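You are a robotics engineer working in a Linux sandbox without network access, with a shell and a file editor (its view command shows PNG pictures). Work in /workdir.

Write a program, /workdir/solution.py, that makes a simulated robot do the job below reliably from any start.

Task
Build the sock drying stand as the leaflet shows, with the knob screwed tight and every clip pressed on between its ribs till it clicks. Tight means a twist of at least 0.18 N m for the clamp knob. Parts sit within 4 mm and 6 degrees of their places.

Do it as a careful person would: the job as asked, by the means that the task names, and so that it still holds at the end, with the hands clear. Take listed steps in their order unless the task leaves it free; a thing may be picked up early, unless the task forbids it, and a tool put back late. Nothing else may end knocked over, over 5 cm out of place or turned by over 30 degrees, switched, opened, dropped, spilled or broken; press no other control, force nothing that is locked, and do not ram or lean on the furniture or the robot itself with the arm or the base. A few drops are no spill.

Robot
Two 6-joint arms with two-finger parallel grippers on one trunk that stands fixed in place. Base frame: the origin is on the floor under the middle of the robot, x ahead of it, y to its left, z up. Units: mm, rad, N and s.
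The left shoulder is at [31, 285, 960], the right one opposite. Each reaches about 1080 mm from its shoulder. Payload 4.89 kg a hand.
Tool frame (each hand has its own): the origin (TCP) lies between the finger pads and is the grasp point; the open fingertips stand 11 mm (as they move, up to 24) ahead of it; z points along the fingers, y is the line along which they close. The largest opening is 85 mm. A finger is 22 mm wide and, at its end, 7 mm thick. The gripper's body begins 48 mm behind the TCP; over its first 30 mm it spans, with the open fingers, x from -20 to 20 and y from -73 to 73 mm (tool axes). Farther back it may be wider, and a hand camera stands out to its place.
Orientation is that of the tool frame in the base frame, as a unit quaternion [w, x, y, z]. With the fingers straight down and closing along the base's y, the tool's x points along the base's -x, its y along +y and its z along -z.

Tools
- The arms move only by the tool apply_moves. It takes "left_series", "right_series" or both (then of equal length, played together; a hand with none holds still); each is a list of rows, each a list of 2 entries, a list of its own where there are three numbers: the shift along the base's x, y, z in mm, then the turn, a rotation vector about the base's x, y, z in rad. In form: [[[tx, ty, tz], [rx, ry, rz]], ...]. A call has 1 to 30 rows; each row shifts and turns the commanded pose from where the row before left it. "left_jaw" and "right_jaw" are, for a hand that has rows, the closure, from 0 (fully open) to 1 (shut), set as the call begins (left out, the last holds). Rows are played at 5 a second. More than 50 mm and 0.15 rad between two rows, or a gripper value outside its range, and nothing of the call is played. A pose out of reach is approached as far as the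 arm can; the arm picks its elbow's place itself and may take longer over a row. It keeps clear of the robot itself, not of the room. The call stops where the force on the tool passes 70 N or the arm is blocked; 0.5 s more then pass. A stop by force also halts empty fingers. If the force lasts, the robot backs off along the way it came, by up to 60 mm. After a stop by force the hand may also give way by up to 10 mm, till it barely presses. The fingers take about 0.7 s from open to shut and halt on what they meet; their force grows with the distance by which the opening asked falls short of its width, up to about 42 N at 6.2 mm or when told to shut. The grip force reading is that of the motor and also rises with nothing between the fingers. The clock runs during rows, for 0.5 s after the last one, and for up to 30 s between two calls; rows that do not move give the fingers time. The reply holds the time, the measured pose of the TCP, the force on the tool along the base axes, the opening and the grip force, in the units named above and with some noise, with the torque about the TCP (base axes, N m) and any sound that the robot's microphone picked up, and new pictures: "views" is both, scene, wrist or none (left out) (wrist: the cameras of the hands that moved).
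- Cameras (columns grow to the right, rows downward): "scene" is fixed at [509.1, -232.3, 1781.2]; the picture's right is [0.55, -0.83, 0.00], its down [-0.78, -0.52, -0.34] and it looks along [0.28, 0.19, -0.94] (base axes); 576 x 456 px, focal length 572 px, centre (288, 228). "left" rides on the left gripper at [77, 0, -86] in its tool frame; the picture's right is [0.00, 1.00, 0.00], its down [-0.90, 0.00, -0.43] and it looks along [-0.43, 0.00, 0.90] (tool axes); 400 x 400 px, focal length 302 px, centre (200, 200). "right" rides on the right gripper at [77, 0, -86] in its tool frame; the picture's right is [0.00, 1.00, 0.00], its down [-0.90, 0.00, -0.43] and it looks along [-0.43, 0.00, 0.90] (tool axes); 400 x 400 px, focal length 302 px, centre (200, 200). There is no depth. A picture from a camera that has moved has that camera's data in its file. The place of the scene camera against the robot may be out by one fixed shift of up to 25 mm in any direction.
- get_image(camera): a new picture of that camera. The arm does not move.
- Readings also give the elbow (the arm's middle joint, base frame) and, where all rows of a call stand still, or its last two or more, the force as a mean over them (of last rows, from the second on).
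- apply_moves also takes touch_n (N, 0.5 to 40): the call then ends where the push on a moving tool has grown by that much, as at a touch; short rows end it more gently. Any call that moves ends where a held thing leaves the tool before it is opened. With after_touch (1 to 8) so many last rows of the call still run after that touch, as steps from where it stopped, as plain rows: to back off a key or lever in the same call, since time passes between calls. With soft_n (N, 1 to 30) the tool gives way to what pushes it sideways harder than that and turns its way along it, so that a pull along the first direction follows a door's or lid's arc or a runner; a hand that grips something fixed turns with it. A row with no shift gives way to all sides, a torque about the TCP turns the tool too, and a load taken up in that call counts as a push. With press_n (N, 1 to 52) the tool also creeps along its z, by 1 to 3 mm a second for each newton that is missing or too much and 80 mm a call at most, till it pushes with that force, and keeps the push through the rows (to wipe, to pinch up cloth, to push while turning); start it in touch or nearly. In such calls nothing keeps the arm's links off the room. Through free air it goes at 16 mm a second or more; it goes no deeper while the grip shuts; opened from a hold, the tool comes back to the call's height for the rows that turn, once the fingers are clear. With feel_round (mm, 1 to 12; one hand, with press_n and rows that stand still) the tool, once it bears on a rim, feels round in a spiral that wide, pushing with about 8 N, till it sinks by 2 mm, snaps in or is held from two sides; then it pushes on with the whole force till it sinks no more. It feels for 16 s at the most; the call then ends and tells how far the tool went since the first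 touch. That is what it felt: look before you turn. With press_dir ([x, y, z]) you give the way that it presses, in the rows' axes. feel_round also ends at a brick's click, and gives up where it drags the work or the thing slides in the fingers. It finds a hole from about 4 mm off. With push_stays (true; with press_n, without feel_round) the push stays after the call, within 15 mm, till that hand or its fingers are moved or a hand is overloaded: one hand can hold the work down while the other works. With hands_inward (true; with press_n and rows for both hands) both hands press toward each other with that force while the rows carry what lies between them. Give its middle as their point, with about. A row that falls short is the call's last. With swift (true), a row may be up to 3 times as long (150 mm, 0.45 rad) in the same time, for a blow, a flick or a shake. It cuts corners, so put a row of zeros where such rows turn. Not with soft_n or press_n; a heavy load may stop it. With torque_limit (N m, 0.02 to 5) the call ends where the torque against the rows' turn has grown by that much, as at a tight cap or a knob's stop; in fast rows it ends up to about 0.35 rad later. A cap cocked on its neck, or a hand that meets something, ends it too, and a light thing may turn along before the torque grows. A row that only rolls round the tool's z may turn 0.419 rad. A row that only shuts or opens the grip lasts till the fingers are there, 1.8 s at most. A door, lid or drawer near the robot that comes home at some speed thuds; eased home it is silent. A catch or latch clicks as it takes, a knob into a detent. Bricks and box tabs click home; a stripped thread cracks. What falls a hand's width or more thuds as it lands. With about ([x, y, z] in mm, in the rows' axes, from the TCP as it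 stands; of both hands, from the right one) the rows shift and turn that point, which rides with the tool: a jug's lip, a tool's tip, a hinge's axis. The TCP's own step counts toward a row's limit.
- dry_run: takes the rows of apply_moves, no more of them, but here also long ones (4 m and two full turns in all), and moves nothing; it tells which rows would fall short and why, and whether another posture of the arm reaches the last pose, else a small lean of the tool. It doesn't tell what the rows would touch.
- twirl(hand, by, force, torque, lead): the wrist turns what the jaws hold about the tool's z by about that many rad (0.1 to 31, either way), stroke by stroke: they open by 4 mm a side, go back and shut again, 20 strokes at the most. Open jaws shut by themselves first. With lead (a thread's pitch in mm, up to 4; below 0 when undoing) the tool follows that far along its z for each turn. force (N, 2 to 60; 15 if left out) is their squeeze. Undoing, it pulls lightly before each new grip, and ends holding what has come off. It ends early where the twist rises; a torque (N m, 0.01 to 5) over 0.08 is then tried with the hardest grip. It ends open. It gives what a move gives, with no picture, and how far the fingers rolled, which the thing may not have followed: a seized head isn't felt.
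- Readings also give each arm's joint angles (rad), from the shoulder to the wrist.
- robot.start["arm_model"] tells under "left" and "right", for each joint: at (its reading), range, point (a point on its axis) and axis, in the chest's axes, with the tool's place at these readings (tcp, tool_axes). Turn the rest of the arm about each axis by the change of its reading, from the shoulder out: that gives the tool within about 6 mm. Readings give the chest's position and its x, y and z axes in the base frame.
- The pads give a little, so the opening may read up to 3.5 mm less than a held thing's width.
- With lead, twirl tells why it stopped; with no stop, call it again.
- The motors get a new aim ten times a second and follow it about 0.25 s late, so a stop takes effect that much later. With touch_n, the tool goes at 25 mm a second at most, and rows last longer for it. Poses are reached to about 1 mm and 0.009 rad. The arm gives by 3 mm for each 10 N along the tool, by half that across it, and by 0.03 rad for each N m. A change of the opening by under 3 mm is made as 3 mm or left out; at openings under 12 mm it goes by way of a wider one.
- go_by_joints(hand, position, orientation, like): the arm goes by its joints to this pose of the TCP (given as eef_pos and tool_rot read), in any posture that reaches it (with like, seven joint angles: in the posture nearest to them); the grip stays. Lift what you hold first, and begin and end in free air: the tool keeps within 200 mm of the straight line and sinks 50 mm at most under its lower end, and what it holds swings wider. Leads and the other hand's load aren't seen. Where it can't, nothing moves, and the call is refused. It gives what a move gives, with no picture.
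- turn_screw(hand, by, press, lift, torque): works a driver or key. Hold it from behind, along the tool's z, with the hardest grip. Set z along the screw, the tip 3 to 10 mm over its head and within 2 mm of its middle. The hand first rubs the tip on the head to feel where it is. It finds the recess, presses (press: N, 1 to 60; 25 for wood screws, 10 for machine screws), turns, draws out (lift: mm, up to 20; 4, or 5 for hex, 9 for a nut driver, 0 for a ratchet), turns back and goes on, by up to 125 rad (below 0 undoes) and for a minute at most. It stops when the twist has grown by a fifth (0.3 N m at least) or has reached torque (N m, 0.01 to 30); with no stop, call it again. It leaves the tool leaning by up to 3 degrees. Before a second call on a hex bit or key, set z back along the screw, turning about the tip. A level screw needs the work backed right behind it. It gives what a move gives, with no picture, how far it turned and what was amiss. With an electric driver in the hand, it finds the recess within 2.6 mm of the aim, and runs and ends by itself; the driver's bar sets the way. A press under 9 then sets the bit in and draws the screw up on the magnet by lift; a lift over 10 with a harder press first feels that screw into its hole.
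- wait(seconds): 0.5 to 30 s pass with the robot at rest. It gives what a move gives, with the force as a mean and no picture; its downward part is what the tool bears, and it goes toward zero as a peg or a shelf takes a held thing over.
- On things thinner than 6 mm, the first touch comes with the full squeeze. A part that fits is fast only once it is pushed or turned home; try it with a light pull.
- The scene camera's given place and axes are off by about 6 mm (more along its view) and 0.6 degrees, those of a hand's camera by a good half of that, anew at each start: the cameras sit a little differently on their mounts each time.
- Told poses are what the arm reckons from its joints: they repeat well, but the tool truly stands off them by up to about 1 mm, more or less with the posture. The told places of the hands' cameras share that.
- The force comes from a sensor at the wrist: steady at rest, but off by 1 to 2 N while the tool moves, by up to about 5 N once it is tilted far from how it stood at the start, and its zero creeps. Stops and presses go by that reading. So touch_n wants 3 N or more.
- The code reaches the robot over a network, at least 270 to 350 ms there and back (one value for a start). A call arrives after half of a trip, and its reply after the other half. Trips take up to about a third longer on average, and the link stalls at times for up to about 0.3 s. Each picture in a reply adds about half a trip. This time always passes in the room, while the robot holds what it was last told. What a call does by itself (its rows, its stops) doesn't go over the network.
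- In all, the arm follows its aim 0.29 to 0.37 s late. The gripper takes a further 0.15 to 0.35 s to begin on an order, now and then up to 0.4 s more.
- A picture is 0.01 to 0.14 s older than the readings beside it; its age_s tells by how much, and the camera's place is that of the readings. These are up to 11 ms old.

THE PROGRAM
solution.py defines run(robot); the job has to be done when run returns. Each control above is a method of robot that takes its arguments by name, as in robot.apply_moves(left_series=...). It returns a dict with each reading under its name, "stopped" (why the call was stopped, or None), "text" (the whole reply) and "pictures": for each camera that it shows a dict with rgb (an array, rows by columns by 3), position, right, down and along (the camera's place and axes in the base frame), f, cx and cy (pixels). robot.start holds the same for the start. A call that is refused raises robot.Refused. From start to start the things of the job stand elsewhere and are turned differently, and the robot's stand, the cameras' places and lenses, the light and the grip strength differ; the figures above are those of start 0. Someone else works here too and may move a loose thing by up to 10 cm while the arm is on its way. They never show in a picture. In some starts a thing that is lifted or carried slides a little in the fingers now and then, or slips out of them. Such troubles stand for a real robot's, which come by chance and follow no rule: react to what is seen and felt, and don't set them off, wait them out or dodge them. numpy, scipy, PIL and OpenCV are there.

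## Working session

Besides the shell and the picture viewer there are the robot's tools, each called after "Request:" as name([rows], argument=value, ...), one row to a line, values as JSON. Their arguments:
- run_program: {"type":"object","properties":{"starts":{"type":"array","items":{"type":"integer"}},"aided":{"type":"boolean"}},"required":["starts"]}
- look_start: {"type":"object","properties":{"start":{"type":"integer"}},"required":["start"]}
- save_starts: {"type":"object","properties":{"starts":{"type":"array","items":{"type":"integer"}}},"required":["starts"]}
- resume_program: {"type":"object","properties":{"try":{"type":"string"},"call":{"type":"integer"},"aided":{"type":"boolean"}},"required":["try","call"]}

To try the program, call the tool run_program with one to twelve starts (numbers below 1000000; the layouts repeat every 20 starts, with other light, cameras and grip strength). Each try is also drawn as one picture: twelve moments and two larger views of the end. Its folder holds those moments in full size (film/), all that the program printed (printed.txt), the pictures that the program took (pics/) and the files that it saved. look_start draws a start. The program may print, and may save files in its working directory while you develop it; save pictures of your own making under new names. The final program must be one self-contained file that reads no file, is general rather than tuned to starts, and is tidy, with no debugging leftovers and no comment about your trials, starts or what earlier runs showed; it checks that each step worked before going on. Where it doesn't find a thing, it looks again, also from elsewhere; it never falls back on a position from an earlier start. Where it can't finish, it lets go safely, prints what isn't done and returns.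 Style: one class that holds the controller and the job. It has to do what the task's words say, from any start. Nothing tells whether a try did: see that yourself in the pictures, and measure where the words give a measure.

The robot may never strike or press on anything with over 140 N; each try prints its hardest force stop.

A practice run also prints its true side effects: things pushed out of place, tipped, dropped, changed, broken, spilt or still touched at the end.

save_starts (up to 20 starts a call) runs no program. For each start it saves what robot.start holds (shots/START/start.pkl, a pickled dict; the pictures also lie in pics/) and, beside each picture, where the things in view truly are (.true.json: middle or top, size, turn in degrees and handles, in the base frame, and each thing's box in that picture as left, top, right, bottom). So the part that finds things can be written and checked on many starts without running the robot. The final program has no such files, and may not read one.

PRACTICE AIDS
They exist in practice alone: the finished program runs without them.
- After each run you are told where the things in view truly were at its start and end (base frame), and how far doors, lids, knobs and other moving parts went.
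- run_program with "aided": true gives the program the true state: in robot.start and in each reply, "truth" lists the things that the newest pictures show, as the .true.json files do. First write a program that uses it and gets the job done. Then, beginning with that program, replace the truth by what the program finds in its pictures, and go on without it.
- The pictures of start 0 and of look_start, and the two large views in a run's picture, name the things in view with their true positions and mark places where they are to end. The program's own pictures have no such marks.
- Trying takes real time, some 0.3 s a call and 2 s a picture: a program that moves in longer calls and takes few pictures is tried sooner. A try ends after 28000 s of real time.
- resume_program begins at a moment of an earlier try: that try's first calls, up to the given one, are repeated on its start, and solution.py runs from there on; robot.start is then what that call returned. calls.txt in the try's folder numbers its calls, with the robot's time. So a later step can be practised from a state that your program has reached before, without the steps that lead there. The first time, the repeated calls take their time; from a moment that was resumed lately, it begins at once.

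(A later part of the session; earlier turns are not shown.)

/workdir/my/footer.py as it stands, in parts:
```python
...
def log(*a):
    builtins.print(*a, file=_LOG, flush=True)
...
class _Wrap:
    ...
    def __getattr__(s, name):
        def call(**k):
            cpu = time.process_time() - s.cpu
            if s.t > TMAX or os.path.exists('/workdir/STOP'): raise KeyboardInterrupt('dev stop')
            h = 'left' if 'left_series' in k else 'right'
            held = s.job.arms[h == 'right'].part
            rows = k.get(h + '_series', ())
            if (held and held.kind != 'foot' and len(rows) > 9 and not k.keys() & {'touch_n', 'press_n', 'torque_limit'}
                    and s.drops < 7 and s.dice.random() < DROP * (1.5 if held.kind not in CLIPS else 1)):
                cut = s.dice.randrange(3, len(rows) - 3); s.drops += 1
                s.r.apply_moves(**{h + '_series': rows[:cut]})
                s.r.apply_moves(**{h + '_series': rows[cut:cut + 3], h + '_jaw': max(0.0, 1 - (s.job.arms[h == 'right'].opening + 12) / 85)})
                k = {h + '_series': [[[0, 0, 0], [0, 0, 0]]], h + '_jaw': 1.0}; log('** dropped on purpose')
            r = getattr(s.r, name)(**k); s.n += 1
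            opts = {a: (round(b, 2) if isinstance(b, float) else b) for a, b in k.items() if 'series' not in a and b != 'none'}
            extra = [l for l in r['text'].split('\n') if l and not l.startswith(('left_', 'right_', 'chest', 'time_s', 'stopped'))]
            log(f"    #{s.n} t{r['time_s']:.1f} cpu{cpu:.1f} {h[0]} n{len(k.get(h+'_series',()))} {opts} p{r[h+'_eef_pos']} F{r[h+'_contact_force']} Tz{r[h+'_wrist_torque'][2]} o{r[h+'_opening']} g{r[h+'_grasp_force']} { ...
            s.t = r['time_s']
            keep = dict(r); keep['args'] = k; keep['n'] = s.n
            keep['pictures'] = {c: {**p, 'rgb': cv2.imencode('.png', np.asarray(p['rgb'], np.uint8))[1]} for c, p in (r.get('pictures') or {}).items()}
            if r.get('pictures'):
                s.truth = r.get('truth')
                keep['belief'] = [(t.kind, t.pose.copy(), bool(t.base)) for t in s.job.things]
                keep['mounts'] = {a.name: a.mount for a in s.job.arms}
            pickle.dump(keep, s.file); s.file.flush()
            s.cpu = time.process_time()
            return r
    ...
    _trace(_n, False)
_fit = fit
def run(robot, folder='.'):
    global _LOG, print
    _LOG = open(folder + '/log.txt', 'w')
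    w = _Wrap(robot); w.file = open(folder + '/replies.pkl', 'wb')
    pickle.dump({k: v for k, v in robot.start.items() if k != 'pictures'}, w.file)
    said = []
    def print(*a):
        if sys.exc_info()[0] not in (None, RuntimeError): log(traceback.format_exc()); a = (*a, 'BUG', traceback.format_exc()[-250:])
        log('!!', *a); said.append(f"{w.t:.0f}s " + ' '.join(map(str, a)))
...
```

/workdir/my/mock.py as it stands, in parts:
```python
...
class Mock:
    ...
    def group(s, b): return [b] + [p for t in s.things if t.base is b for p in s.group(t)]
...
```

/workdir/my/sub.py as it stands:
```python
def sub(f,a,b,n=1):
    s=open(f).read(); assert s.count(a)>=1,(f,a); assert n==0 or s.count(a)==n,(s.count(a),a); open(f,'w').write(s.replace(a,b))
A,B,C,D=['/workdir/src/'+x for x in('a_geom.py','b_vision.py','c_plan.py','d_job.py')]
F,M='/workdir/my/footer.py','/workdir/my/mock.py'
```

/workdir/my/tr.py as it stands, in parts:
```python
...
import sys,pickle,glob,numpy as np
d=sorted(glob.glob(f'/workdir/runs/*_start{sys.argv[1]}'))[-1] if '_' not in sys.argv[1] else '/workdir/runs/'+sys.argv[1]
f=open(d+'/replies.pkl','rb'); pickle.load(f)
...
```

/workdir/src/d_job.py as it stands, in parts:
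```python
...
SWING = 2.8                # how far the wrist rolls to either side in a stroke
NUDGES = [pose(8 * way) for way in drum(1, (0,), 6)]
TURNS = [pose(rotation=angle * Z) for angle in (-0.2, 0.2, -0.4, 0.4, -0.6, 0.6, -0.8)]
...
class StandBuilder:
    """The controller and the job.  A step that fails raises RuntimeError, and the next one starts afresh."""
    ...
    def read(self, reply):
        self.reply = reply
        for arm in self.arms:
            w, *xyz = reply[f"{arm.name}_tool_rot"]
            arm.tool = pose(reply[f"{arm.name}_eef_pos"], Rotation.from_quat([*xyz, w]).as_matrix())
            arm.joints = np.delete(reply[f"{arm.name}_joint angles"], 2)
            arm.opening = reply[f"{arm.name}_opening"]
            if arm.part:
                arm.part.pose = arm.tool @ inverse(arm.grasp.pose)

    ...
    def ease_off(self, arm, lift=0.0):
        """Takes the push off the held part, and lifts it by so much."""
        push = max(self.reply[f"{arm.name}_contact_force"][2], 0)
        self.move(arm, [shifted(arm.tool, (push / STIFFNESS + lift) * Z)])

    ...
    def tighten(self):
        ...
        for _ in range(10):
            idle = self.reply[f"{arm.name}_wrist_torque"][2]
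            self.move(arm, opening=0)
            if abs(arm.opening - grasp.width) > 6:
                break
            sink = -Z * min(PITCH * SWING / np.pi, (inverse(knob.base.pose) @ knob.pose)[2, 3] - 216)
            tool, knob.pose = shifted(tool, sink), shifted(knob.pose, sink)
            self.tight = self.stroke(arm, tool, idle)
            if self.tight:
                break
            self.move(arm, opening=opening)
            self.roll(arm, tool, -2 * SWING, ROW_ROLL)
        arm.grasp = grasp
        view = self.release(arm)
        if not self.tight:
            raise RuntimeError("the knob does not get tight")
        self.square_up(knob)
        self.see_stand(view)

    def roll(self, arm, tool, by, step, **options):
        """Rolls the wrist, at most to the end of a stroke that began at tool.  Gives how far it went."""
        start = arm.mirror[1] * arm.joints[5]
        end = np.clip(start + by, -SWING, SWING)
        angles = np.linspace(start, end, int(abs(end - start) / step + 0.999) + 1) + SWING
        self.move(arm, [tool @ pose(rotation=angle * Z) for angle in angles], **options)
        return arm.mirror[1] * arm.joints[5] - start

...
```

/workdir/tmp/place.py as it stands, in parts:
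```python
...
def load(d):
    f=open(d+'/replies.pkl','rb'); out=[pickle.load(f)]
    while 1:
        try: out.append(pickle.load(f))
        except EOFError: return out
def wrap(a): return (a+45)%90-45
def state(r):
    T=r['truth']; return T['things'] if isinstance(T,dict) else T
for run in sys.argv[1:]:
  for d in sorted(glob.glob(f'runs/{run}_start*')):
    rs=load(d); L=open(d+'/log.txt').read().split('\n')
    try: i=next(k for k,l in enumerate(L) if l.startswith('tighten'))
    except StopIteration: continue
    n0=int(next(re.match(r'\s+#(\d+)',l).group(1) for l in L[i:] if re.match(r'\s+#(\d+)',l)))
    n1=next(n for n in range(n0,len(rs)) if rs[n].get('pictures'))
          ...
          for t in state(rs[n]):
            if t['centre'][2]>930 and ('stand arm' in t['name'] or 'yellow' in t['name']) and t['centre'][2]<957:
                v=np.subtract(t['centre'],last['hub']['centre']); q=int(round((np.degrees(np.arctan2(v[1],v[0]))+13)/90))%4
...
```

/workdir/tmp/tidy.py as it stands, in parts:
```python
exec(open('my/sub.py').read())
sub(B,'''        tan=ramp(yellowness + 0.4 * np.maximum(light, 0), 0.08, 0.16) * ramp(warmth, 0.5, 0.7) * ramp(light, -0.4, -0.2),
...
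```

```bash
cd /workdir && cat > tmp/place2.py <<'E'
import pickle,sys,glob,re,numpy as np
exec(open('tmp/place.py').read().split('for run in')[0])
d=sorted(glob.glob(f'runs/*_start{sys.argv[1]}'))[-1]
rs=load(d); L=open(d+'/log.txt').read().split('\n')
i=next(k for k,l in enumerate(L) if l.startswith('tighten'))
n0=int(next(re.match(r'\s+#(\d+)',l).group(1) for l in L[i:] if re.match(r'\s+#(\d+)',l)))
last={}; prev=None
for n in range(1,len(rs)):
    r=rs[n]
    if not r.get('truth'): continue
    for t in state(r):
        k=t['name']
        if 'hub' in k or 'foot' in k or 'pole' in k: last[k.split()[-1]]=t
    if 'hub' not in last: continue
    now=set()
    for t in state(r):
        if 930<t['centre'][2]<957 and 'stand arm' in t['name']:
            v=np.subtract(t['centre'],last['hub']['centre']); q=int(round((np.degrees(np.arctan2(v[1],v[0]))+13)/90))%4
            last['s%d'%q]=t; now.add(q)
    if n<n0: continue
    f=last['foot']['yaw']
    s=f"f{wrap(f):.0f} p{wrap(last['pole']['yaw']+13):+.0f} h{wrap(last['hub']['yaw']+13):+.0f} a"+''.join(f"{wrap(last['s%d'%q]['yaw']+13):+.0f}" for q in range(4))+f" hubxy{np.subtract(last['hub']['centre'],last['foot']['centre'])[:2]}"
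    h='left' if 'left_series' in r['args'] else 'right'
    v=np.subtract(r[h+'_eef_pos'],last['foot']['centre']); q=int(round((np.degrees(np.arctan2(v[1],v[0]))+13)/90))%4
    a=np.radians(-13+90*q); out=np.array([np.cos(a),np.sin(a),0]); tan=np.cross([0,0,1],out)
    F=np.array(r[h+'_contact_force'])
    if s!=prev or 'press_n' in r['args']: print(n,s,f"| arm{q} r{v@out:.0f} t{v@tan:+.1f} z{r[h+'_eef_pos'][2]:.0f} Ft{F@tan:+.1f} Fz{F[2]:.0f} Tz{r[h+'_wrist_torque'][2]} o{r[h+'_opening']}",'PRESS' if 'press_n' in r['args'] else '')
    prev=s
E
python tmp/place2.py 354 | head -70
```

```text
194 f-13 p+0 h-1 a-1-1-1-1 hubxy[0. 0.] | arm1 r2 t+0.3 z1056 Ft-0.4 Fz-1 Tz0.01 o52.8 
196 f-13 p+0 h+0 a+0+0+0+0 hubxy[0. 1.] | arm1 r1 t-0.0 z1010 Ft-0.3 Fz0 Tz0.02 o34.9 
197 f-13 p-2 h-2 a-2-2-2-2 hubxy[0. 1.] | arm2 r1 t-0.6 z1009 Ft-0.4 Fz-1 Tz0.01 o34.9 
198 f-13 p-2 h-2 a-2-2-2-2 hubxy[0. 0.] | arm2 r1 t-0.6 z1009 Ft-0.5 Fz-1 Tz0.02 o52.8 
199 f-13 p-2 h-2 a-2-2-2-2 hubxy[0. 1.] | arm1 r2 t+0.5 z1009 Ft+0.1 Fz-1 Tz0.02 o52.8 
200 f-13 p-2 h-2 a-2-2-2-2 hubxy[0. 2.] | arm1 r2 t+0.5 z1009 Ft+0.1 Fz-0 Tz0.02 o34.0 
202 f-13 p-2 h-2 a-2-2-2-2 hubxy[0. 0.] | arm1 r1 t-0.2 z1008 Ft-0.2 Fz-0 Tz0.02 o52.8 
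204 f-13 p-2 h-2 a-2-2-2-2 hubxy[0. 2.] | arm1 r1 t+1.2 z1008 Ft-0.4 Fz-0 Tz-0.01 o34.0 
205 f-13 p-1 h-2 a-2-2-2-2 hubxy[1. 2.] | arm1 r1 t+0.1 z1007 Ft+0.0 Fz-0 Tz0.03 o34.0 
206 f-13 p-1 h-2 a-2-2-2-2 hubxy[0. 0.] | arm1 r1 t+0.0 z1007 Ft-0.2 Fz-0 Tz0.01 o52.8 
207 f-13 p-1 h-2 a-2-2-2-2 hubxy[0. 1.] | arm2 r1 t-0.7 z1007 Ft-0.5 Fz0 Tz0.02 o52.8 
209 f-13 p-2 h-2 a-2-2-2-2 hubxy[1. 2.] | arm1 r1 t+0.0 z1006 Ft-0.2 Fz-1 Tz0.02 o34.4 
210 f-13 p-2 h-2 a-2-2-2-2 hubxy[0. 0.] | arm1 r1 t+0.1 z1006 Ft+0.1 Fz-0 Tz0.0 o53.2 
212 f-13 p-2 h-2 a-2-2-2-2 hubxy[0. 2.] | arm2 r1 t-0.9 z1006 Ft-0.5 Fz-0 Tz0.0 o35.1 
213 f-13 p-2 h-2 a-2-2-2-2 hubxy[1. 2.] | arm1 r2 t+0.4 z1005 Ft+0.2 Fz-0 Tz-0.01 o35.1 
214 f-13 p-1 h-2 a-2-2-2-2 hubxy[0. 0.] | arm1 r2 t+0.4 z1005 Ft+0.4 Fz-0 Tz0.0 o52.8 
216 f-13 p-1 h-2 a-2-2-2-2 hubxy[0. 1.] | arm1 r1 t+0.5 z1005 Ft-0.0 Fz-0 Tz0.02 o35.6 
217 f-13 p-2 h-2 a-2-2-2-2 hubxy[0. 2.] | arm1 r1 t+0.5 z1004 Ft-0.8 Fz2 Tz0.03 o35.6 
218 f-13 p-2 h-2 a-2-2-2-2 hubxy[0. 0.] | arm1 r1 t+0.5 z1003 Ft-0.1 Fz-0 Tz0.0 o52.4 
220 f-13 p-2 h-2 a-2-2-2-2 hubxy[0. 1.] | arm1 r1 t+0.4 z1004 Ft-0.4 Fz0 Tz0.0 o36.0 
221 f-13 p-2 h-3 a-2-3-2-3 hubxy[-1.  1.] | arm1 r1 t+0.2 z1004 Ft-0.7 Fz2 Tz0.04 o36.0 
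222 f-13 p-2 h-2 a-2-2-2-2 hubxy[-1.  1.] | arm1 r1 t+0.6 z1004 Ft-1.0 Fz2 Tz0.04 o36.0 
224 f-13 p-2 h-2 a-2-2-2-2 hubxy[-1.  2.] | arm1 r1 t+0.6 z1003 Ft-0.7 Fz6 Tz0.05 o36.0 
225 f-13 p-2 h-3 a-2-2-2-2 hubxy[-1.  2.] | arm1 r1 t+0.3 z1003 Ft-0.2 Fz6 Tz0.03 o36.0 
226 f-13 p-2 h-2 a-2-2-2-2 hubxy[-1.  2.] | arm1 r1 t+0.4 z1003 Ft+0.1 Fz6 Tz0.05 o36.0 
227 f-13 p-2 h-2 a-2-2-2-2 hubxy[0. 2.] | arm1 r1 t+0.1 z1003 Ft-0.2 Fz8 Tz0.14 o36.0 
228 f-13 p-2 h-3 a-2-2-2-2 hubxy[-1.  2.] | arm1 r1 t+0.3 z1003 Ft-0.5 Fz8 Tz0.21 o36.0 
229 f-13 p-2 h-3 a-2-2-2-3 hubxy[-1.  2.] | arm2 r1 t-0.7 z1002 Ft+0.4 Fz7 Tz0.16 o35.6 
230 f-13 p-2 h-3 a-2-3-3-3 hubxy[0. 1.] | arm1 r1 t+0.7 z1002 Ft-1.2 Fz6 Tz0.15 o34.9 
232 f-13 p-3 h-3 a-2-3-3-3 hubxy[0. 0.] | arm1 r1 t+0.1 z1002 Ft-3.4 Fz0 Tz0.32 o33.6 
233 f-13 p-3 h-3 a-3-3-3-3 hubxy[0. 0.] | arm1 r1 t+0.3 z1002 Ft-0.2 Fz-0 Tz0.01 o52.8 
241 f-13 p-2 h-3 a-2-3-3-3 hubxy[0. 0.] | arm3 r75 t-3.5 z983 Ft+0.3 Fz1 Tz0.01 o21.1 
242 f-13 p-2 h-3 a-2-3-3-3 hubxy[ 0. -1.] | arm3 r76 t-3.3 z980 Ft-0.4 Fz19 Tz0.07 o21.1 PRESS
243 f-13 p-2 h-2 a-2-2-2-3 hubxy[ 0. -1.] | arm3 r77 t-3.4 z981 Ft+0.2 Fz-0 Tz0.01 o39.2 
251 f-13 p-2 h-2 a-1-3-2-2 hubxy[0. 1.] | arm1 r66 t-4.5 z985 Ft-0.2 Fz1 Tz0.02 o21.1 
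252 f-13 p-1 h-2 a-1-3-2-2 hubxy[1. 2.] | arm1 r68 t-4.3 z983 Ft+0.1 Fz19 Tz-0.01 o21.1 PRESS
253 f-13 p-1 h-2 a-1-3-2-2 hubxy[0. 0.] | arm1 r66 t-4.3 z986 Ft-0.5 Fz-1 Tz0.0 o21.1 
254 f-13 p-2 h-2 a-1-3-2-2 hubxy[0. 0.] | arm1 r69 t-5.2 z986 Ft+0.0 Fz-1 Tz0.01 o21.1 
255 f-13 p-2 h-2 a-1-3-2-2 hubxy[1. 2.] | arm1 r71 t-5.1 z980 Ft+0.1 Fz20 Tz0.0 o21.1 PRESS
256 f-13 p-1 h-2 a-1-3-2-2 hubxy[0. 0.] | arm1 r71 t-4.9 z980 Ft-0.2 Fz-1 Tz0.01 o39.2 
264 f-13 p-1 h-2 a-1-3-2-2 hubxy[1. 0.] | arm2 r67 t-2.6 z981 Ft-0.5 Fz-1 Tz0.02 o21.1 
265 f-13 p-1 h-2 a-1-3-2-2 hubxy[-1.  0.] | arm2 r67 t-2.6 z982 Ft-0.6 Fz-0 Tz0.01 o39.2 
266 f-13 p-1 h-2 a-1-3-2-2 hubxy[0. 0.] | arm2 r67 t-2.3 z1030 Ft-0.0 Fz-1 Tz0.0 o39.2 
274 f-13 p-1 h-2 a-1-3-2-2 hubxy[2. 0.] | arm0 r72 t-1.7 z982 Ft+0.1 Fz19 Tz0.03 o21.1 PRESS
275 f-13 p-1 h-2 a-1-3-1-2 hubxy[-1.  0.] | arm0 r71 t-1.7 z981 Ft+0.3 Fz-1 Tz0.01 o39.2 
276 f-13 p-1 h-2 a-1-3-1-2 hubxy[1. 0.] | arm0 r57 t-1.9 z1017 Ft+0.7 Fz-2 Tz-0.02 o39.2 
283 f-13 p-1 h-2 a-1-3-2-2 hubxy[0. 1.] | arm1 r122 t-6.9 z982 Ft-0.6 Fz1 Tz0.04 o21.1 
284 f-13 p-1 h-1 a-1-3-1-2 hubxy[1. 3.] | arm1 r125 t-6.6 z977 Ft-0.4 Fz16 Tz0.04 o21.1 PRESS
285 f-13 p-1 h-1 a+0-3-1-2 hubxy[1. 4.] | arm1 r125 t-7.0 z979 Ft-0.6 Fz-0 Tz0.04 o39.2 
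293 f-13 p+0 h-1 a+0-3-1-1 hubxy[1. 3.] | arm3 r128 t-2.7 z984 Ft+0.0 Fz1 Tz0.01 o21.1 
294 f-13 p+0 h-1 a+0-3-1-1 hubxy[1. 1.] | arm3 r131 t-2.1 z979 Ft-1.0 Fz17 Tz0.09 o21.1 PRESS
295 f-13 p-1 h-1 a+0-3-1-1 hubxy[0. 0.] | arm3 r131 t-2.7 z980 Ft+0.2 Fz-0 Tz0.02 o39.2 
310 f-13 p+0 h-1 a+0-3-1-1 hubxy[-1.  1.] | arm2 r120 t-3.0 z982 Ft+0.0 Fz2 Tz0.01 o21.1 
311 f-13 p+0 h-1 a+0-3-1-1 hubxy[-1.  1.] | arm2 r121 t-3.7 z978 Ft+0.8 Fz18 Tz-0.05 o21.1 PRESS
312 f-13 p+0 h-1 a+0-3-1-1 hubxy[-3.  1.] | arm2 r121 t-4.4 z980 Ft+0.1 Fz0 Tz-0.02 o39.2 
328 f-13 p+0 h-1 a+0-3-1-1 hubxy[-1.  1.] | arm0 r124 t-1.3 z982 Ft+1.1 Fz17 Tz-0.01 o21.1 PRESS
329 f-13 p+0 h-1 a+0-3-1-1 hubxy[-1.  0.] | arm0 r124 t-1.6 z983 Ft+0.4 Fz-1 Tz-0.01 o39.2 
330 f-13 p+0 h-1 a+0-3-1-1 hubxy[0. 0.] | arm0 r107 t-1.4 z1016 Ft+0.8 Fz-2 Tz-0.02 o39.2 
```

```bash
cd /workdir && python - <<'E'
exec(open('my/sub.py').read())
sub(D,'''            if self.tight:
                break
''','''            if self.tight:
                self.roll(arm, tool, -UNWIND, UNWIND / 4, still=2)
                break
''')
sub(D,'''NUDGES =''','''UNWIND = 0.06              # how far that twist turns the pole in its socket's play; it is turned back as far
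NUDGES =''')
s=open('my/footer.py').read()
s=s.replace('''_fit = fit
''','''_fit = fit
_roll = StandBuilder.roll
def _roll_steps(self, arm, tool, by, step, **o):
    if by != -UNWIND: return _roll(self, arm, tool, by, step, **o)
    log('UNWIND'); goal = arm.mirror[1] * arm.joints[5]
    for k in range(4):
        goal += by / 4; _roll(self, arm, tool, goal - arm.mirror[1] * arm.joints[5], step, **o)
StandBuilder.roll = _roll_steps
''')
open('my/footer.py','w').write(s)
E
sed -n 3,14p src/d_job.py; ./build.sh dev; W=200 my/all.sh 0:1 3:3; grep -A6 UNWIND tmp/m0_1/log.txt | cut -c1-150
```

```text
# ---------------------------------------------------------------------------- the job

FINGERS_DOWN = tool_axes(-Z, Y)
CAMERA = (77, 0, -86)      # where a hand's camera rides, in tool axes
MOST_STEPS, MOST_SETBACKS = 120, 30
TIGHT = 0.25               # the twist (N m) that the knob is given, with a margin over the 0.18 asked for
STIFFNESS = 1.7            # the push (N) for each mm that the hand is held back from its aim
SWING = 2.8                # how far the wrist rolls to either side in a stroke
UNWIND = 0.06              # how far that twist turns the pole in its socket's play; it is turned back as far
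NUDGES = [pose(8 * way) for way in drum(1, (0,), 6)]
TURNS = [pose(rotation=angle * Z) for angle in (-0.2, 0.2, -0.4, 0.4, -0.6, 0.6, -0.8)]
SLIDES = [pose((x, 0, z)) for x, z in ((0, 6), (5, 4), (-5, 4), (7, 0), (-7, 0))]
2137 solution.py
== 3:3: built 15/15 screw 37.8 stops 44 presses 10 sim 728s wall 32s  
== 0:1: built 15/15 screw 37.8 stops 26 presses 11 sim 833s wall 45s  
UNWIND
    #179 t527.6 cpu0.0 r n4 {} p[727.2, -60.3, 1002.8] F[0, 0, 0] Tz0.2767119000000601 o34 g0  
    #180 t529.2 cpu0.0 r n4 {} p[727.2, -60.3, 1002.7] F[0, 0, 0] Tz0.26561190000005963 o34 g0  
    #181 t530.9 cpu0.0 r n4 {} p[727.2, -60.3, 1002.8] F[0, 0, 0] Tz0.25451190000005924 o34 g0  
    #182 t532.5 cpu0.0 r n4 {} p[727.2, -60.3, 1002.8] F[0, 0, 0] Tz0.2434119000000588 o34 g0  
    #183 t534.0 cpu0.0 r n1 {'right_jaw': 0.38} p[727.2, -60.3, 1002.8] F[0, 0, 0] Tz0.0 o52.5 g0  
    #184 t535.9 cpu0.0 r n5 {'views': 'wrist'} p[727.2, -60.3, 1050.8] F[0, 0, 0] Tz0.0 o52.5 g0  
```

Request:
run_program(starts=[412,413,414,415,416,417,418,419,420,421,422,423], aided=true)

```text
start 412: the program ran to its end; ended at 1176 s after 378 calls; force stops 0; side effects: none; picture: runs/023_start412/film.png
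truly, at the start (base frame, mm): stand foot middle [740.0, -21.0, 762.0], turned 79.0 degrees; square pole middle [698.0, 390.0, 753.0], turned 91.0 degrees; arm hub middle [957.0, 5.0, 752.0], turned -23.0 degrees; stand arm middle [875.0, 176.0, 746.0], turned 32.0 degrees; stand arm middle [995.0, 454.0, 746.0], turned -90.0 degrees; stand arm middle [622.0, 350.0, 746.0], turned -76.0 degrees; stand arm middle [780.0, 335.0, 746.0], turned -63.0 degrees; clamp knob middle [735.0, -298.0, 751.0], turned -73.0 degrees; blue sock clip middle [757.0, -196.0, 748.0], turned -54.0 degrees; blue sock clip middle [842.0, -213.0, 748.0], turned -107.0 degrees; blue sock clip middle [818.0, -299.0, 766.0], turned -89.0 degrees; blue sock clip middle [840.0, -399.0, 766.0], turned -113.0 degrees; yellow sock clip middle [934.0, -165.0, 766.0], turned -120.0 degrees; yellow sock clip middle [1001.0, -169.0, 766.0], turned -75.0 degrees; yellow sock clip middle [984.0, -281.0, 748.0], turned -14.0 degrees; yellow sock clip middle [954.0, -382.0, 766.0], turned -110.0 degrees
truly, at the end (base frame, mm): stand foot middle [714.0, -47.0, 762.0], turned 76.0 degrees; square pole middle [714.0, -47.0, 867.0], turned 166.0 degrees; arm hub middle [714.0, -47.0, 942.0], turned -14.0 degrees; stand arm middle [695.0, -127.0, 952.0], turned -104.0 degrees; stand arm middle [635.0, -28.0, 952.0], turned 167.0 degrees; stand arm middle [734.0, 32.0, 952.0], turned 76.0 degrees; stand arm middle [794.0, -67.0, 952.0], turned -14.0 degrees; clamp knob middle [714.0, -47.0, 979.0], turned 15.0 degrees; blue sock clip middle [644.0, -30.0, 946.0], turned 167.0 degrees; blue sock clip middle [784.0, -65.0, 946.0], turned 166.0 degrees; blue sock clip middle [697.0, -117.0, 947.0], turned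 -103.0 degrees; blue sock clip middle [732.0, 23.0, 946.0], turned -103.0 degrees; yellow sock clip middle [590.0, -17.0, 946.0], turned -13.0 degrees; yellow sock clip middle [684.0, -172.0, 947.0], turned -103.0 degrees; yellow sock clip middle [745.0, 77.0, 946.0], turned -103.0 degrees; yellow sock clip middle [838.0, -78.0, 946.0], turned 166.0 degrees
3 setbacks; 0 drops; 1176s The stand is built. calls 378 cpu 40

start 413: the program ran to its end; ended at 856 s after 279 calls; force stops 0; side effects: none; picture: runs/023_start413/film.png
truly, at the start (base frame, mm): stand foot middle [821.0, 80.0, 762.0], turned 61.0 degrees; square pole middle [645.0, 308.0, 753.0], turned 84.0 degrees; arm hub middle [763.0, -92.0, 752.0], turned 67.0 degrees; stand arm middle [763.0, 494.0, 746.0], turned -81.0 degrees; stand arm middle [819.0, 325.0, 762.0], turned -90.0 degrees; stand arm middle [864.0, 325.0, 762.0], turned -90.0 degrees; stand arm middle [1018.0, 336.0, 746.0], turned 89.0 degrees; clamp knob middle [726.0, -272.0, 751.0], turned 131.0 degrees; blue sock clip middle [893.0, -87.0, 748.0], turned 65.0 degrees; blue sock clip middle [852.0, -225.0, 766.0], turned -73.0 degrees; blue sock clip middle [846.0, -299.0, 748.0], turned -122.0 degrees; blue sock clip middle [800.0, -396.0, 766.0], turned -69.0 degrees; yellow sock clip middle [922.0, -181.0, 766.0], turned -117.0 degrees; yellow sock clip middle [942.0, -246.0, 766.0], turned -96.0 degrees; yellow sock clip middle [1031.0, -276.0, 766.0], turned -85.0 degrees; yellow sock clip middle [976.0, -368.0, 748.0], turned 7.0 degrees
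truly, at the end (base frame, mm): stand foot middle [716.0, -60.0, 762.0], turned 77.0 degrees; square pole middle [717.0, -61.0, 867.0], turned 167.0 degrees; arm hub middle [717.0, -61.0, 942.0], turned 76.0 degrees; stand arm middle [735.0, 19.0, 952.0], turned 77.0 degrees; stand arm middle [796.0, -80.0, 952.0], turned -14.0 degrees; stand arm middle [698.0, -140.0, 952.0], turned -103.0 degrees; stand arm middle [637.0, -42.0, 952.0], turned 167.0 degrees; clamp knob middle [717.0, -61.0, 979.0], turned 169.0 degrees; blue sock clip middle [787.0, -78.0, 946.0], turned 167.0 degrees; blue sock clip middle [733.0, 9.0, 946.0], turned -102.0 degrees; blue sock clip middle [646.0, -44.0, 947.0], turned 167.0 degrees; blue sock clip middle [700.0, -131.0, 946.0], turned -103.0 degrees; yellow sock clip middle [687.0, -185.0, 946.0], turned -104.0 degrees; yellow sock clip middle [745.0, 64.0, 946.0], turned -103.0 degrees; yellow sock clip middle [841.0, -91.0, 946.0], turned -13.0 degrees; yellow sock clip middle [592.0, -31.0, 947.0], turned -14.0 degrees
1 setbacks; 0 drops; 856s The stand is built. calls 279 cpu 33

start 414: the program ran to its end; ended at 794 s after 263 calls; force stops 0; side effects: none; picture: runs/023_start414/film.png
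truly, at the start (base frame, mm): stand foot middle [753.0, -15.0, 762.0], turned 97.0 degrees; square pole middle [701.0, 430.0, 753.0], turned 74.0 degrees; arm hub middle [669.0, -319.0, 752.0], turned -74.0 degrees; stand arm middle [800.0, 205.0, 746.0], turned -33.0 degrees; stand arm middle [878.0, 415.0, 762.0], turned -92.0 degrees; stand arm middle [964.0, 240.0, 746.0], turned -137.0 degrees; stand arm middle [1099.0, 283.0, 746.0], turned 177.0 degrees; clamp knob middle [698.0, -203.0, 751.0], turned 58.0 degrees; blue sock clip middle [948.0, -94.0, 748.0], turned -8.0 degrees; blue sock clip middle [791.0, -234.0, 766.0], turned -121.0 degrees; blue sock clip middle [953.0, -206.0, 766.0], turned -112.0 degrees; blue sock clip middle [741.0, -388.0, 766.0], turned -111.0 degrees; yellow sock clip middle [830.0, -177.0, 766.0], turned -82.0 degrees; yellow sock clip middle [889.0, -231.0, 766.0], turned -83.0 degrees; yellow sock clip middle [1065.0, -274.0, 766.0], turned -101.0 degrees; yellow sock clip middle [927.0, -359.0, 748.0], turned -22.0 degrees
truly, at the end (base frame, mm): stand foot middle [713.0, -48.0, 762.0], turned 76.0 degrees; square pole middle [713.0, -48.0, 867.0], turned 166.0 degrees; arm hub middle [713.0, -48.0, 942.0], turned -13.0 degrees; stand arm middle [730.0, 32.0, 952.0], turned 78.0 degrees; stand arm middle [695.0, -128.0, 952.0], turned -102.0 degrees; stand arm middle [792.0, -67.0, 952.0], turned -13.0 degrees; stand arm middle [633.0, -30.0, 952.0], turned 167.0 degrees; clamp knob middle [713.0, -48.0, 979.0], turned 30.0 degrees; blue sock clip middle [728.0, 22.0, 946.0], turned -102.0 degrees; blue sock clip middle [697.0, -118.0, 946.0], turned -103.0 degrees; blue sock clip middle [642.0, -32.0, 947.0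], turned -13.0 degrees; blue sock clip middle [783.0, -64.0, 946.0], turned -13.0 degrees; yellow sock clip middle [740.0, 77.0, 946.0], turned -103.0 degrees; yellow sock clip middle [685.0, -173.0, 946.0], turned -103.0 degrees; yellow sock clip middle [837.0, -77.0, 946.0], turned 167.0 degrees; yellow sock clip middle [588.0, -20.0, 946.0], turned -13.0 degrees
0 setbacks; 0 drops; 793s The stand is built. calls 263 cpu 30

start 415: the program ran to its end; ended at 774 s after 251 calls; force stops 0; side effects: none; picture: runs/023_start415/film.png
truly, at the start (base frame, mm): stand foot middle [857.0, -79.0, 762.0], turned -102.0 degrees; square pole middle [680.0, 261.0, 753.0], turned 95.0 degrees; arm hub middle [1017.0, -300.0, 752.0], turned -90.0 degrees; stand arm middle [844.0, 167.0, 746.0], turned -76.0 degrees; stand arm middle [847.0, 324.0, 762.0], turned -84.0 degrees; stand arm middle [891.0, 328.0, 762.0], turned -84.0 degrees; stand arm middle [961.0, 158.0, 746.0], turned 69.0 degrees; clamp knob middle [702.0, -413.0, 751.0], turned -166.0 degrees; blue sock clip middle [844.0, -218.0, 766.0], turned -91.0 degrees; blue sock clip middle [757.0, -271.0, 748.0], turned 149.0 degrees; blue sock clip middle [793.0, -346.0, 766.0], turned -90.0 degrees; blue sock clip middle [812.0, -460.0, 748.0], turned 74.0 degrees; yellow sock clip middle [946.0, -234.0, 766.0], turned -84.0 degrees; yellow sock clip middle [918.0, -275.0, 766.0], turned -105.0 degrees; yellow sock clip middle [911.0, -339.0, 748.0], turned 64.0 degrees; yellow sock clip middle [903.0, -461.0, 748.0], turned 71.0 degrees
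truly, at the end (base frame, mm): stand foot middle [738.0, -61.0, 762.0], turned -103.0 degrees; square pole middle [738.0, -61.0, 868.0], turned 167.0 degrees; arm hub middle [738.0, -61.0, 942.0], turned -105.0 degrees; stand arm middle [817.0, -81.0, 952.0], turned -14.0 degrees; stand arm middle [758.0, 18.0, 952.0], turned 76.0 degrees; stand arm middle [717.0, -141.0, 952.0], turned -104.0 degrees; stand arm middle [659.0, -40.0, 952.0], turned 165.0 degrees; clamp knob middle [738.0, -61.0, 979.0], turned -111.0 degrees; blue sock clip middle [668.0, -43.0, 946.0], turned -15.0 degrees; blue sock clip middle [756.0, 8.0, 947.0], turned -103.0 degrees; blue sock clip middle [807.0, -79.0, 946.0], turned -14.0 degrees; blue sock clip middle [720.0, -131.0, 946.0], turned 77.0 degrees; yellow sock clip middle [862.0, -93.0, 946.0], turned 166.0 degrees; yellow sock clip middle [614.0, -28.0, 946.0], turned -15.0 degrees; yellow sock clip middle [769.0, 63.0, 947.0], turned -104.0 degrees; yellow sock clip middle [706.0, -186.0, 946.0], turned 76.0 degrees
1 setbacks; 0 drops; 774s The stand is built. calls 251 cpu 26

start 416: the program ran to its end; ended at 850 s after 303 calls; force stops 0; side effects: none; picture: runs/023_start416/film.png
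truly, at the start (base frame, mm): stand foot middle [768.0, -37.0, 762.0], turned 15.0 degrees; square pole middle [675.0, 254.0, 753.0], turned 86.0 degrees; arm hub middle [665.0, -408.0, 752.0], turned 140.0 degrees; stand arm middle [773.0, 372.0, 762.0], turned -111.0 degrees; stand arm middle [663.0, 471.0, 746.0], turned -111.0 degrees; stand arm middle [984.0, 345.0, 746.0], turned -104.0 degrees; stand arm middle [923.0, 161.0, 746.0], turned 120.0 degrees; clamp knob middle [722.0, -218.0, 751.0], turned -105.0 degrees; blue sock clip middle [933.0, -126.0, 766.0], turned -87.0 degrees; blue sock clip middle [796.0, -207.0, 766.0], turned -78.0 degrees; blue sock clip middle [764.0, -320.0, 766.0], turned -99.0 degrees; blue sock clip middle [806.0, -373.0, 766.0], turned -60.0 degrees; yellow sock clip middle [889.0, -172.0, 766.0], turned -100.0 degrees; yellow sock clip middle [963.0, -239.0, 766.0], turned -110.0 degrees; yellow sock clip middle [884.0, -281.0, 748.0], turned 150.0 degrees; yellow sock clip middle [991.0, -335.0, 748.0], turned -83.0 degrees
truly, at the end (base frame, mm): stand foot middle [719.0, -47.0, 762.0], turned -14.0 degrees; square pole middle [719.0, -47.0, 867.0], turned 166.0 degrees; arm hub middle [719.0, -47.0, 942.0], turned 166.0 degrees; stand arm middle [698.0, -126.0, 952.0], turned -104.0 degrees; stand arm middle [798.0, -66.0, 952.0], turned -13.0 degrees; stand arm middle [640.0, -26.0, 952.0], turned 166.0 degrees; stand arm middle [737.0, 33.0, 952.0], turned 77.0 degrees; clamp knob middle [719.0, -47.0, 979.0], turned -161.0 degrees; blue sock clip middle [649.0, -29.0, 946.0], turned -15.0 degrees; blue sock clip middle [735.0, 23.0, 946.0], turned -102.0 degrees; blue sock clip middle [701.0, -116.0, 946.0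], turned -105.0 degrees; blue sock clip middle [789.0, -64.0, 947.0], turned -13.0 degrees; yellow sock clip middle [687.0, -170.0, 946.0], turned -105.0 degrees; yellow sock clip middle [747.0, 78.0, 946.0], turned -103.0 degrees; yellow sock clip middle [843.0, -76.0, 947.0], turned 167.0 degrees; yellow sock clip middle [595.0, -15.0, 946.0], turned 165.0 degrees
0 setbacks; 0 drops; 850s The stand is built. calls 303 cpu 26

start 417: the program ran to its end; ended at 948 s after 316 calls; force stops 0; side effects: none; picture: runs/023_start417/film.png
truly, at the start (base frame, mm): stand foot middle [884.0, 171.0, 762.0], turned 23.0 degrees; square pole middle [651.0, 491.0, 753.0], turned 96.0 degrees; arm hub middle [722.0, 124.0, 752.0], turned -88.0 degrees; stand arm middle [777.0, 481.0, 762.0], turned -52.0 degrees; stand arm middle [827.0, 359.0, 746.0], turned -163.0 degrees; stand arm middle [848.0, 536.0, 762.0], turned -52.0 degrees; stand arm middle [884.0, 563.0, 762.0], turned -52.0 degrees; clamp knob middle [762.0, -114.0, 751.0], turned -4.0 degrees; blue sock clip middle [818.0, -51.0, 766.0], turned -89.0 degrees; blue sock clip middle [715.0, -33.0, 766.0], turned -63.0 degrees; blue sock clip middle [734.0, -190.0, 748.0], turned -58.0 degrees; blue sock clip middle [782.0, -254.0, 766.0], turned -71.0 degrees; yellow sock clip middle [881.0, -27.0, 766.0], turned -111.0 degrees; yellow sock clip middle [957.0, -24.0, 766.0], turned -107.0 degrees; yellow sock clip middle [932.0, -131.0, 748.0], turned -171.0 degrees; yellow sock clip middle [1021.0, -144.0, 766.0], turned -66.0 degrees
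truly, at the end (base frame, mm): stand foot middle [714.0, -32.0, 762.0], turned -13.0 degrees; square pole middle [713.0, -32.0, 867.0], turned 167.0 degrees; arm hub middle [714.0, -32.0, 942.0], turned -104.0 degrees; stand arm middle [695.0, -112.0, 952.0], turned -103.0 degrees; stand arm middle [634.0, -12.0, 952.0], turned 166.0 degrees; stand arm middle [732.0, 48.0, 952.0], turned 77.0 degrees; stand arm middle [793.0, -52.0, 952.0], turned -14.0 degrees; clamp knob middle [713.0, -32.0, 979.0], turned 22.0 degrees; blue sock clip middle [730.0, 39.0, 946.0], turned -103.0 degrees; blue sock clip middle [783.0, -49.0, 946.0], turned -14.0 degrees; blue sock clip middle [697.0, -102.0, 947.0], turned -103.0 degrees; blue sock clip middle [644.0, -14.0, 946.0], turned -13.0 degrees; yellow sock clip middle [742.0, 93.0, 946.0], turned -102.0 degrees; yellow sock clip middle [684.0, -157.0, 947.0], turned -102.0 degrees; yellow sock clip middle [838.0, -63.0, 946.0], turned 167.0 degrees; yellow sock clip middle [589.0, -1.0, 946.0], turned -13.0 degrees
0 setbacks; 0 drops; 948s The stand is built. calls 316 cpu 32

start 418: the program ran to its end; ended at 806 s after 259 calls; force stops 0; side effects: none; picture: runs/023_start418/film.png
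truly, at the start (base frame, mm): stand foot middle [764.0, 12.0, 762.0], turned -104.0 degrees; square pole middle [678.0, 381.0, 753.0], turned 70.0 degrees; arm hub middle [688.0, -158.0, 752.0], turned -8.0 degrees; stand arm middle [859.0, 189.0, 746.0], turned 156.0 degrees; stand arm middle [825.0, 379.0, 762.0], turned -106.0 degrees; stand arm middle [868.0, 366.0, 762.0], turned -106.0 degrees; stand arm middle [912.0, 354.0, 762.0], turned -106.0 degrees; clamp knob middle [732.0, -294.0, 751.0], turned 104.0 degrees; blue sock clip middle [925.0, -64.0, 766.0], turned -88.0 degrees; blue sock clip middle [883.0, -183.0, 766.0], turned -87.0 degrees; blue sock clip middle [843.0, -263.0, 766.0], turned -71.0 degrees; blue sock clip middle [802.0, -316.0, 766.0], turned -59.0 degrees; yellow sock clip middle [921.0, -132.0, 766.0], turned -111.0 degrees; yellow sock clip middle [1019.0, -211.0, 766.0], turned -87.0 degrees; yellow sock clip middle [1018.0, -302.0, 766.0], turned -55.0 degrees; yellow sock clip middle [795.0, -408.0, 748.0], turned -124.0 degrees
truly, at the end (base frame, mm): stand foot middle [716.0, -57.0, 762.0], turned -103.0 degrees; square pole middle [716.0, -57.0, 867.0], turned 167.0 degrees; arm hub middle [716.0, -57.0, 942.0], turned 76.0 degrees; stand arm middle [637.0, -37.0, 952.0], turned 166.0 degrees; stand arm middle [795.0, -76.0, 952.0], turned -14.0 degrees; stand arm middle [735.0, 23.0, 952.0], turned 77.0 degrees; stand arm middle [698.0, -137.0, 952.0], turned -103.0 degrees; clamp knob middle [716.0, -57.0, 979.0], turned 65.0 degrees; blue sock clip middle [733.0, 13.0, 947.0], turned -103.0 degrees; blue sock clip middle [700.0, -127.0, 946.0], turned -104.0 degrees; blue sock clip middle [786.0, -74.0, 946.0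], turned -13.0 degrees; blue sock clip middle [646.0, -40.0, 946.0], turned -14.0 degrees; yellow sock clip middle [746.0, 68.0, 947.0], turned -103.0 degrees; yellow sock clip middle [592.0, -26.0, 946.0], turned -14.0 degrees; yellow sock clip middle [688.0, -182.0, 946.0], turned -103.0 degrees; yellow sock clip middle [840.0, -87.0, 946.0], turned 166.0 degrees
2 setbacks; 0 drops; 806s The stand is built. calls 259 cpu 28

start 419: the program ran to its end; ended at 774 s after 250 calls; force stops 0; side effects: none; picture: runs/023_start419/film.png
truly, at the start (base frame, mm): stand foot middle [777.0, 97.0, 762.0], turned -131.0 degrees; square pole middle [665.0, 387.0, 753.0], turned 106.0 degrees; arm hub middle [857.0, -80.0, 752.0], turned 156.0 degrees; stand arm middle [803.0, 514.0, 746.0], turned 171.0 degrees; stand arm middle [850.0, 266.0, 746.0], turned -8.0 degrees; stand arm middle [893.0, 378.0, 762.0], turned -90.0 degrees; stand arm middle [938.0, 378.0, 762.0], turned -90.0 degrees; clamp knob middle [661.0, -199.0, 751.0], turned 57.0 degrees; blue sock clip middle [940.0, -120.0, 766.0], turned -80.0 degrees; blue sock clip middle [826.0, -214.0, 766.0], turned -118.0 degrees; blue sock clip middle [730.0, -308.0, 766.0], turned -73.0 degrees; blue sock clip middle [840.0, -295.0, 766.0], turned -107.0 degrees; yellow sock clip middle [976.0, -186.0, 766.0], turned -65.0 degrees; yellow sock clip middle [908.0, -241.0, 766.0], turned -100.0 degrees; yellow sock clip middle [1047.0, -242.0, 766.0], turned -113.0 degrees; yellow sock clip middle [797.0, -409.0, 766.0], turned -123.0 degrees
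truly, at the end (base frame, mm): stand foot middle [715.0, -44.0, 762.0], turned -103.0 degrees; square pole middle [714.0, -44.0, 867.0], turned 167.0 degrees; arm hub middle [715.0, -44.0, 942.0], turned 167.0 degrees; stand arm middle [794.0, -64.0, 952.0], turned -13.0 degrees; stand arm middle [635.0, -26.0, 952.0], turned 167.0 degrees; stand arm middle [733.0, 35.0, 952.0], turned 77.0 degrees; stand arm middle [696.0, -124.0, 952.0], turned -103.0 degrees; clamp knob middle [714.0, -44.0, 979.0], turned 27.0 degrees; blue sock clip middle [784.0, -61.0, 946.0], turned 166.0 degrees; blue sock clip middle [731.0, 26.0, 946.0], turned -103.0 degrees; blue sock clip middle [644.0, -28.0, 946.0], turned -13.0 degrees; blue sock clip middle [698.0, -115.0, 947.0], turned -103.0 degrees; yellow sock clip middle [590.0, -16.0, 946.0], turned -12.0 degrees; yellow sock clip middle [743.0, 80.0, 946.0], turned -103.0 degrees; yellow sock clip middle [839.0, -74.0, 946.0], turned -13.0 degrees; yellow sock clip middle [686.0, -169.0, 947.0], turned -103.0 degrees
1 setbacks; 0 drops; 774s The stand is built. calls 250 cpu 26

start 420: the program ran to its end; ended at 938 s after 295 calls; force stops 0; side effects: none; picture: runs/023_start420/film.png
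truly, at the start (base frame, mm): stand foot middle [884.0, -57.0, 762.0], turned -145.0 degrees; square pole middle [690.0, 296.0, 753.0], turned 89.0 degrees; arm hub middle [685.0, -123.0, 752.0], turned 87.0 degrees; stand arm middle [799.0, 325.0, 762.0], turned -94.0 degrees; stand arm middle [799.0, 145.0, 746.0], turned 54.0 degrees; stand arm middle [1078.0, 207.0, 746.0], turned 80.0 degrees; stand arm middle [998.0, 355.0, 749.0], turned 81.0 degrees; clamp knob middle [674.0, -350.0, 751.0], turned 107.0 degrees; blue sock clip middle [851.0, -239.0, 766.0], turned -65.0 degrees; blue sock clip middle [747.0, -287.0, 766.0], turned -81.0 degrees; blue sock clip middle [752.0, -365.0, 766.0], turned -68.0 degrees; blue sock clip middle [750.0, -435.0, 748.0], turned -6.0 degrees; yellow sock clip middle [922.0, -276.0, 766.0], turned -92.0 degrees; yellow sock clip middle [956.0, -235.0, 766.0], turned -107.0 degrees; yellow sock clip middle [975.0, -344.0, 766.0], turned -67.0 degrees; yellow sock clip middle [925.0, -413.0, 748.0], turned -178.0 degrees
truly, at the end (base frame, mm): stand foot middle [724.0, -54.0, 762.0], turned -106.0 degrees; square pole middle [724.0, -54.0, 867.0], turned 164.0 degrees; arm hub middle [724.0, -54.0, 942.0], turned 73.0 degrees; stand arm middle [701.0, -133.0, 952.0], turned -105.0 degrees; stand arm middle [747.0, 25.0, 952.0], turned 74.0 degrees; stand arm middle [646.0, -29.0, 952.0], turned 163.0 degrees; stand arm middle [802.0, -77.0, 952.0], turned -16.0 degrees; clamp knob middle [724.0, -54.0, 979.0], turned -115.0 degrees; blue sock clip middle [704.0, -123.0, 947.0], turned -105.0 degrees; blue sock clip middle [744.0, 16.0, 946.0], turned -107.0 degrees; blue sock clip middle [655.0, -32.0, 946.0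], turned -17.0 degrees; blue sock clip middle [793.0, -74.0, 946.0], turned -17.0 degrees; yellow sock clip middle [602.0, -16.0, 946.0], turned -17.0 degrees; yellow sock clip middle [760.0, 69.0, 946.0], turned -106.0 degrees; yellow sock clip middle [847.0, -90.0, 946.0], turned -17.0 degrees; yellow sock clip middle [689.0, -177.0, 947.0], turned -106.0 degrees
3 setbacks; 0 drops; 938s The stand is built. calls 295 cpu 35

start 421: the program ran to its end; ended at 807 s after 264 calls; force stops 0; side effects: none; picture: runs/023_start421/film.png
truly, at the start (base frame, mm): stand foot middle [818.0, -15.0, 762.0], turned 49.0 degrees; square pole middle [672.0, 286.0, 753.0], turned 102.0 degrees; arm hub middle [674.0, -211.0, 752.0], turned -136.0 degrees; stand arm middle [1094.0, 392.0, 746.0], turned -113.0 degrees; stand arm middle [844.0, 317.0, 762.0], turned -94.0 degrees; stand arm middle [738.0, 200.0, 746.0], turned -91.0 degrees; stand arm middle [878.0, 221.0, 746.0], turned 13.0 degrees; clamp knob middle [702.0, -377.0, 751.0], turned 156.0 degrees; blue sock clip middle [823.0, -214.0, 766.0], turned -76.0 degrees; blue sock clip middle [798.0, -296.0, 748.0], turned 114.0 degrees; blue sock clip middle [851.0, -410.0, 766.0], turned -75.0 degrees; blue sock clip middle [850.0, -450.0, 766.0], turned -93.0 degrees; yellow sock clip middle [936.0, -203.0, 766.0], turned -116.0 degrees; yellow sock clip middle [959.0, -293.0, 766.0], turned -94.0 degrees; yellow sock clip middle [867.0, -356.0, 766.0], turned -90.0 degrees; yellow sock clip middle [973.0, -475.0, 766.0], turned -111.0 degrees
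truly, at the end (base frame, mm): stand foot middle [718.0, -46.0, 762.0], turned 77.0 degrees; square pole middle [718.0, -46.0, 867.0], turned 167.0 degrees; arm hub middle [718.0, -46.0, 942.0], turned -103.0 degrees; stand arm middle [798.0, -64.0, 952.0], turned -13.0 degrees; stand arm middle [700.0, -126.0, 952.0], turned -103.0 degrees; stand arm middle [736.0, 34.0, 952.0], turned 78.0 degrees; stand arm middle [639.0, -27.0, 952.0], turned 167.0 degrees; clamp knob middle [718.0, -46.0, 979.0], turned 153.0 degrees; blue sock clip middle [702.0, -117.0, 947.0], turned -103.0 degrees; blue sock clip middle [789.0, -62.0, 946.0], turned 166.0 degrees; blue sock clip middle [649.0, -29.0, 946.0], turned -14.0 degrees; blue sock clip middle [734.0, 24.0, 946.0], turned -102.0 degrees; yellow sock clip middle [746.0, 79.0, 946.0], turned -101.0 degrees; yellow sock clip middle [843.0, -74.0, 946.0], turned 167.0 degrees; yellow sock clip middle [690.0, -171.0, 947.0], turned -103.0 degrees; yellow sock clip middle [594.0, -17.0, 946.0], turned -13.0 degrees
1 setbacks; 0 drops; 807s The stand is built. calls 264 cpu 30

start 422: the program ran to its end; ended at 658 s after 199 calls; force stops 0; side effects: sock arm on the floor; picture: runs/023_start422/film.png
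truly, at the start (base frame, mm): stand foot middle [707.0, 79.0, 762.0], turned 70.0 degrees; square pole middle [639.0, 330.0, 753.0], turned 93.0 degrees; arm hub middle [753.0, -93.0, 752.0], turned 43.0 degrees; stand arm middle [901.0, 378.0, 762.0], turned -85.0 degrees; stand arm middle [779.0, 423.0, 746.0], turned -62.0 degrees; stand arm middle [794.0, 287.0, 746.0], turned 16.0 degrees; stand arm middle [914.0, 176.0, 746.0], turned -179.0 degrees; clamp knob middle [694.0, -198.0, 751.0], turned -97.0 degrees; blue sock clip middle [794.0, -187.0, 766.0], turned -112.0 degrees; blue sock clip middle [837.0, -112.0, 766.0], turned -83.0 degrees; blue sock clip middle [799.0, -253.0, 748.0], turned -78.0 degrees; blue sock clip middle [759.0, -367.0, 766.0], turned -64.0 degrees; yellow sock clip middle [918.0, -172.0, 766.0], turned -70.0 degrees; yellow sock clip middle [931.0, -242.0, 766.0], turned -108.0 degrees; yellow sock clip middle [998.0, -240.0, 766.0], turned -122.0 degrees; yellow sock clip middle [952.0, -326.0, 748.0], turned 137.0 degrees
truly, at the end (base frame, mm): stand foot middle [713.0, -1.0, 762.0], turned 77.0 degrees; square pole middle [715.0, -1.0, 868.0], turned 167.0 degrees; arm hub middle [717.0, -2.0, 942.0], turned 77.0 degrees; stand arm middle [699.0, -82.0, 950.0], turned -103.0 degrees; stand arm middle [736.0, 78.0, 950.0], turned 77.0 degrees; stand arm middle [797.0, -20.0, 948.0], turned -13.0 degrees; stand arm middle [322.0, 88.0, 9.0], turned 172.0 degrees; clamp knob middle [694.0, -198.0, 751.0], turned -97.0 degrees; blue sock clip middle [794.0, -187.0, 766.0], turned -112.0 degrees; blue sock clip middle [837.0, -112.0, 766.0], turned -83.0 degrees; blue sock clip middle [799.0, -253.0, 748.0], turned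 -78.0 degrees; blue sock clip middle [759.0, -367.0, 766.0], turned -64.0 degrees; yellow sock clip middle [918.0, -172.0, 766.0], turned -70.0 degrees; yellow sock clip middle [931.0, -242.0, 766.0], turned -108.0 degrees; yellow sock clip middle [998.0, -240.0, 766.0], turned -122.0 degrees; yellow sock clip middle [952.0, -326.0, 748.0], turned 137.0 degrees
4 setbacks; 0 drops; 658s Not done: 1 x arm, 1 x knob, 4 x blue, 4 x yellow, the knob is not tight. calls 199 cpu 62

start 423: the program ran to its end; ended at 754 s after 241 calls; force stops 0; side effects: none; picture: runs/023_start423/film.png
truly, at the start (base frame, mm): stand foot middle [851.0, 27.0, 762.0], turned 155.0 degrees; square pole middle [704.0, 412.0, 753.0], turned 98.0 degrees; arm hub middle [852.0, -454.0, 752.0], turned -72.0 degrees; stand arm middle [827.0, 431.0, 762.0], turned -92.0 degrees; stand arm middle [872.0, 430.0, 762.0], turned -92.0 degrees; stand arm middle [973.0, 301.0, 746.0], turned -88.0 degrees; stand arm middle [836.0, 276.0, 746.0], turned 89.0 degrees; clamp knob middle [719.0, -204.0, 751.0], turned -78.0 degrees; blue sock clip middle [814.0, -179.0, 766.0], turned -114.0 degrees; blue sock clip middle [843.0, -232.0, 766.0], turned -123.0 degrees; blue sock clip middle [813.0, -282.0, 766.0], turned -110.0 degrees; blue sock clip middle [908.0, -284.0, 766.0], turned -86.0 degrees; yellow sock clip middle [892.0, -160.0, 766.0], turned -118.0 degrees; yellow sock clip middle [970.0, -216.0, 748.0], turned 112.0 degrees; yellow sock clip middle [1027.0, -306.0, 766.0], turned -56.0 degrees; yellow sock clip middle [913.0, -349.0, 766.0], turned -122.0 degrees
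truly, at the end (base frame, mm): stand foot middle [762.0, -2.0, 762.0], turned 167.0 degrees; square pole middle [762.0, -2.0, 867.0], turned 167.0 degrees; arm hub middle [762.0, -2.0, 942.0], turned -13.0 degrees; stand arm middle [778.0, 78.0, 952.0], turned 78.0 degrees; stand arm middle [743.0, -81.0, 952.0], turned -103.0 degrees; stand arm middle [842.0, -20.0, 952.0], turned -12.0 degrees; stand arm middle [682.0, 17.0, 952.0], turned 167.0 degrees; clamp knob middle [762.0, -2.0, 979.0], turned -111.0 degrees; blue sock clip middle [745.0, -72.0, 946.0], turned -103.0 degrees; blue sock clip middle [776.0, 68.0, 946.0], turned -101.0 degrees; blue sock clip middle [832.0, -18.0, 947.0], turned -12.0 degrees; blue sock clip middle [692.0, 15.0, 946.0], turned -12.0 degrees; yellow sock clip middle [788.0, 123.0, 946.0], turned -102.0 degrees; yellow sock clip middle [887.0, -30.0, 947.0], turned 168.0 degrees; yellow sock clip middle [637.0, 28.0, 946.0], turned -13.0 degrees; yellow sock clip middle [733.0, -127.0, 946.0], turned -103.0 degrees
0 setbacks; 0 drops; 754s The stand is built. calls 241 cpu 26
```

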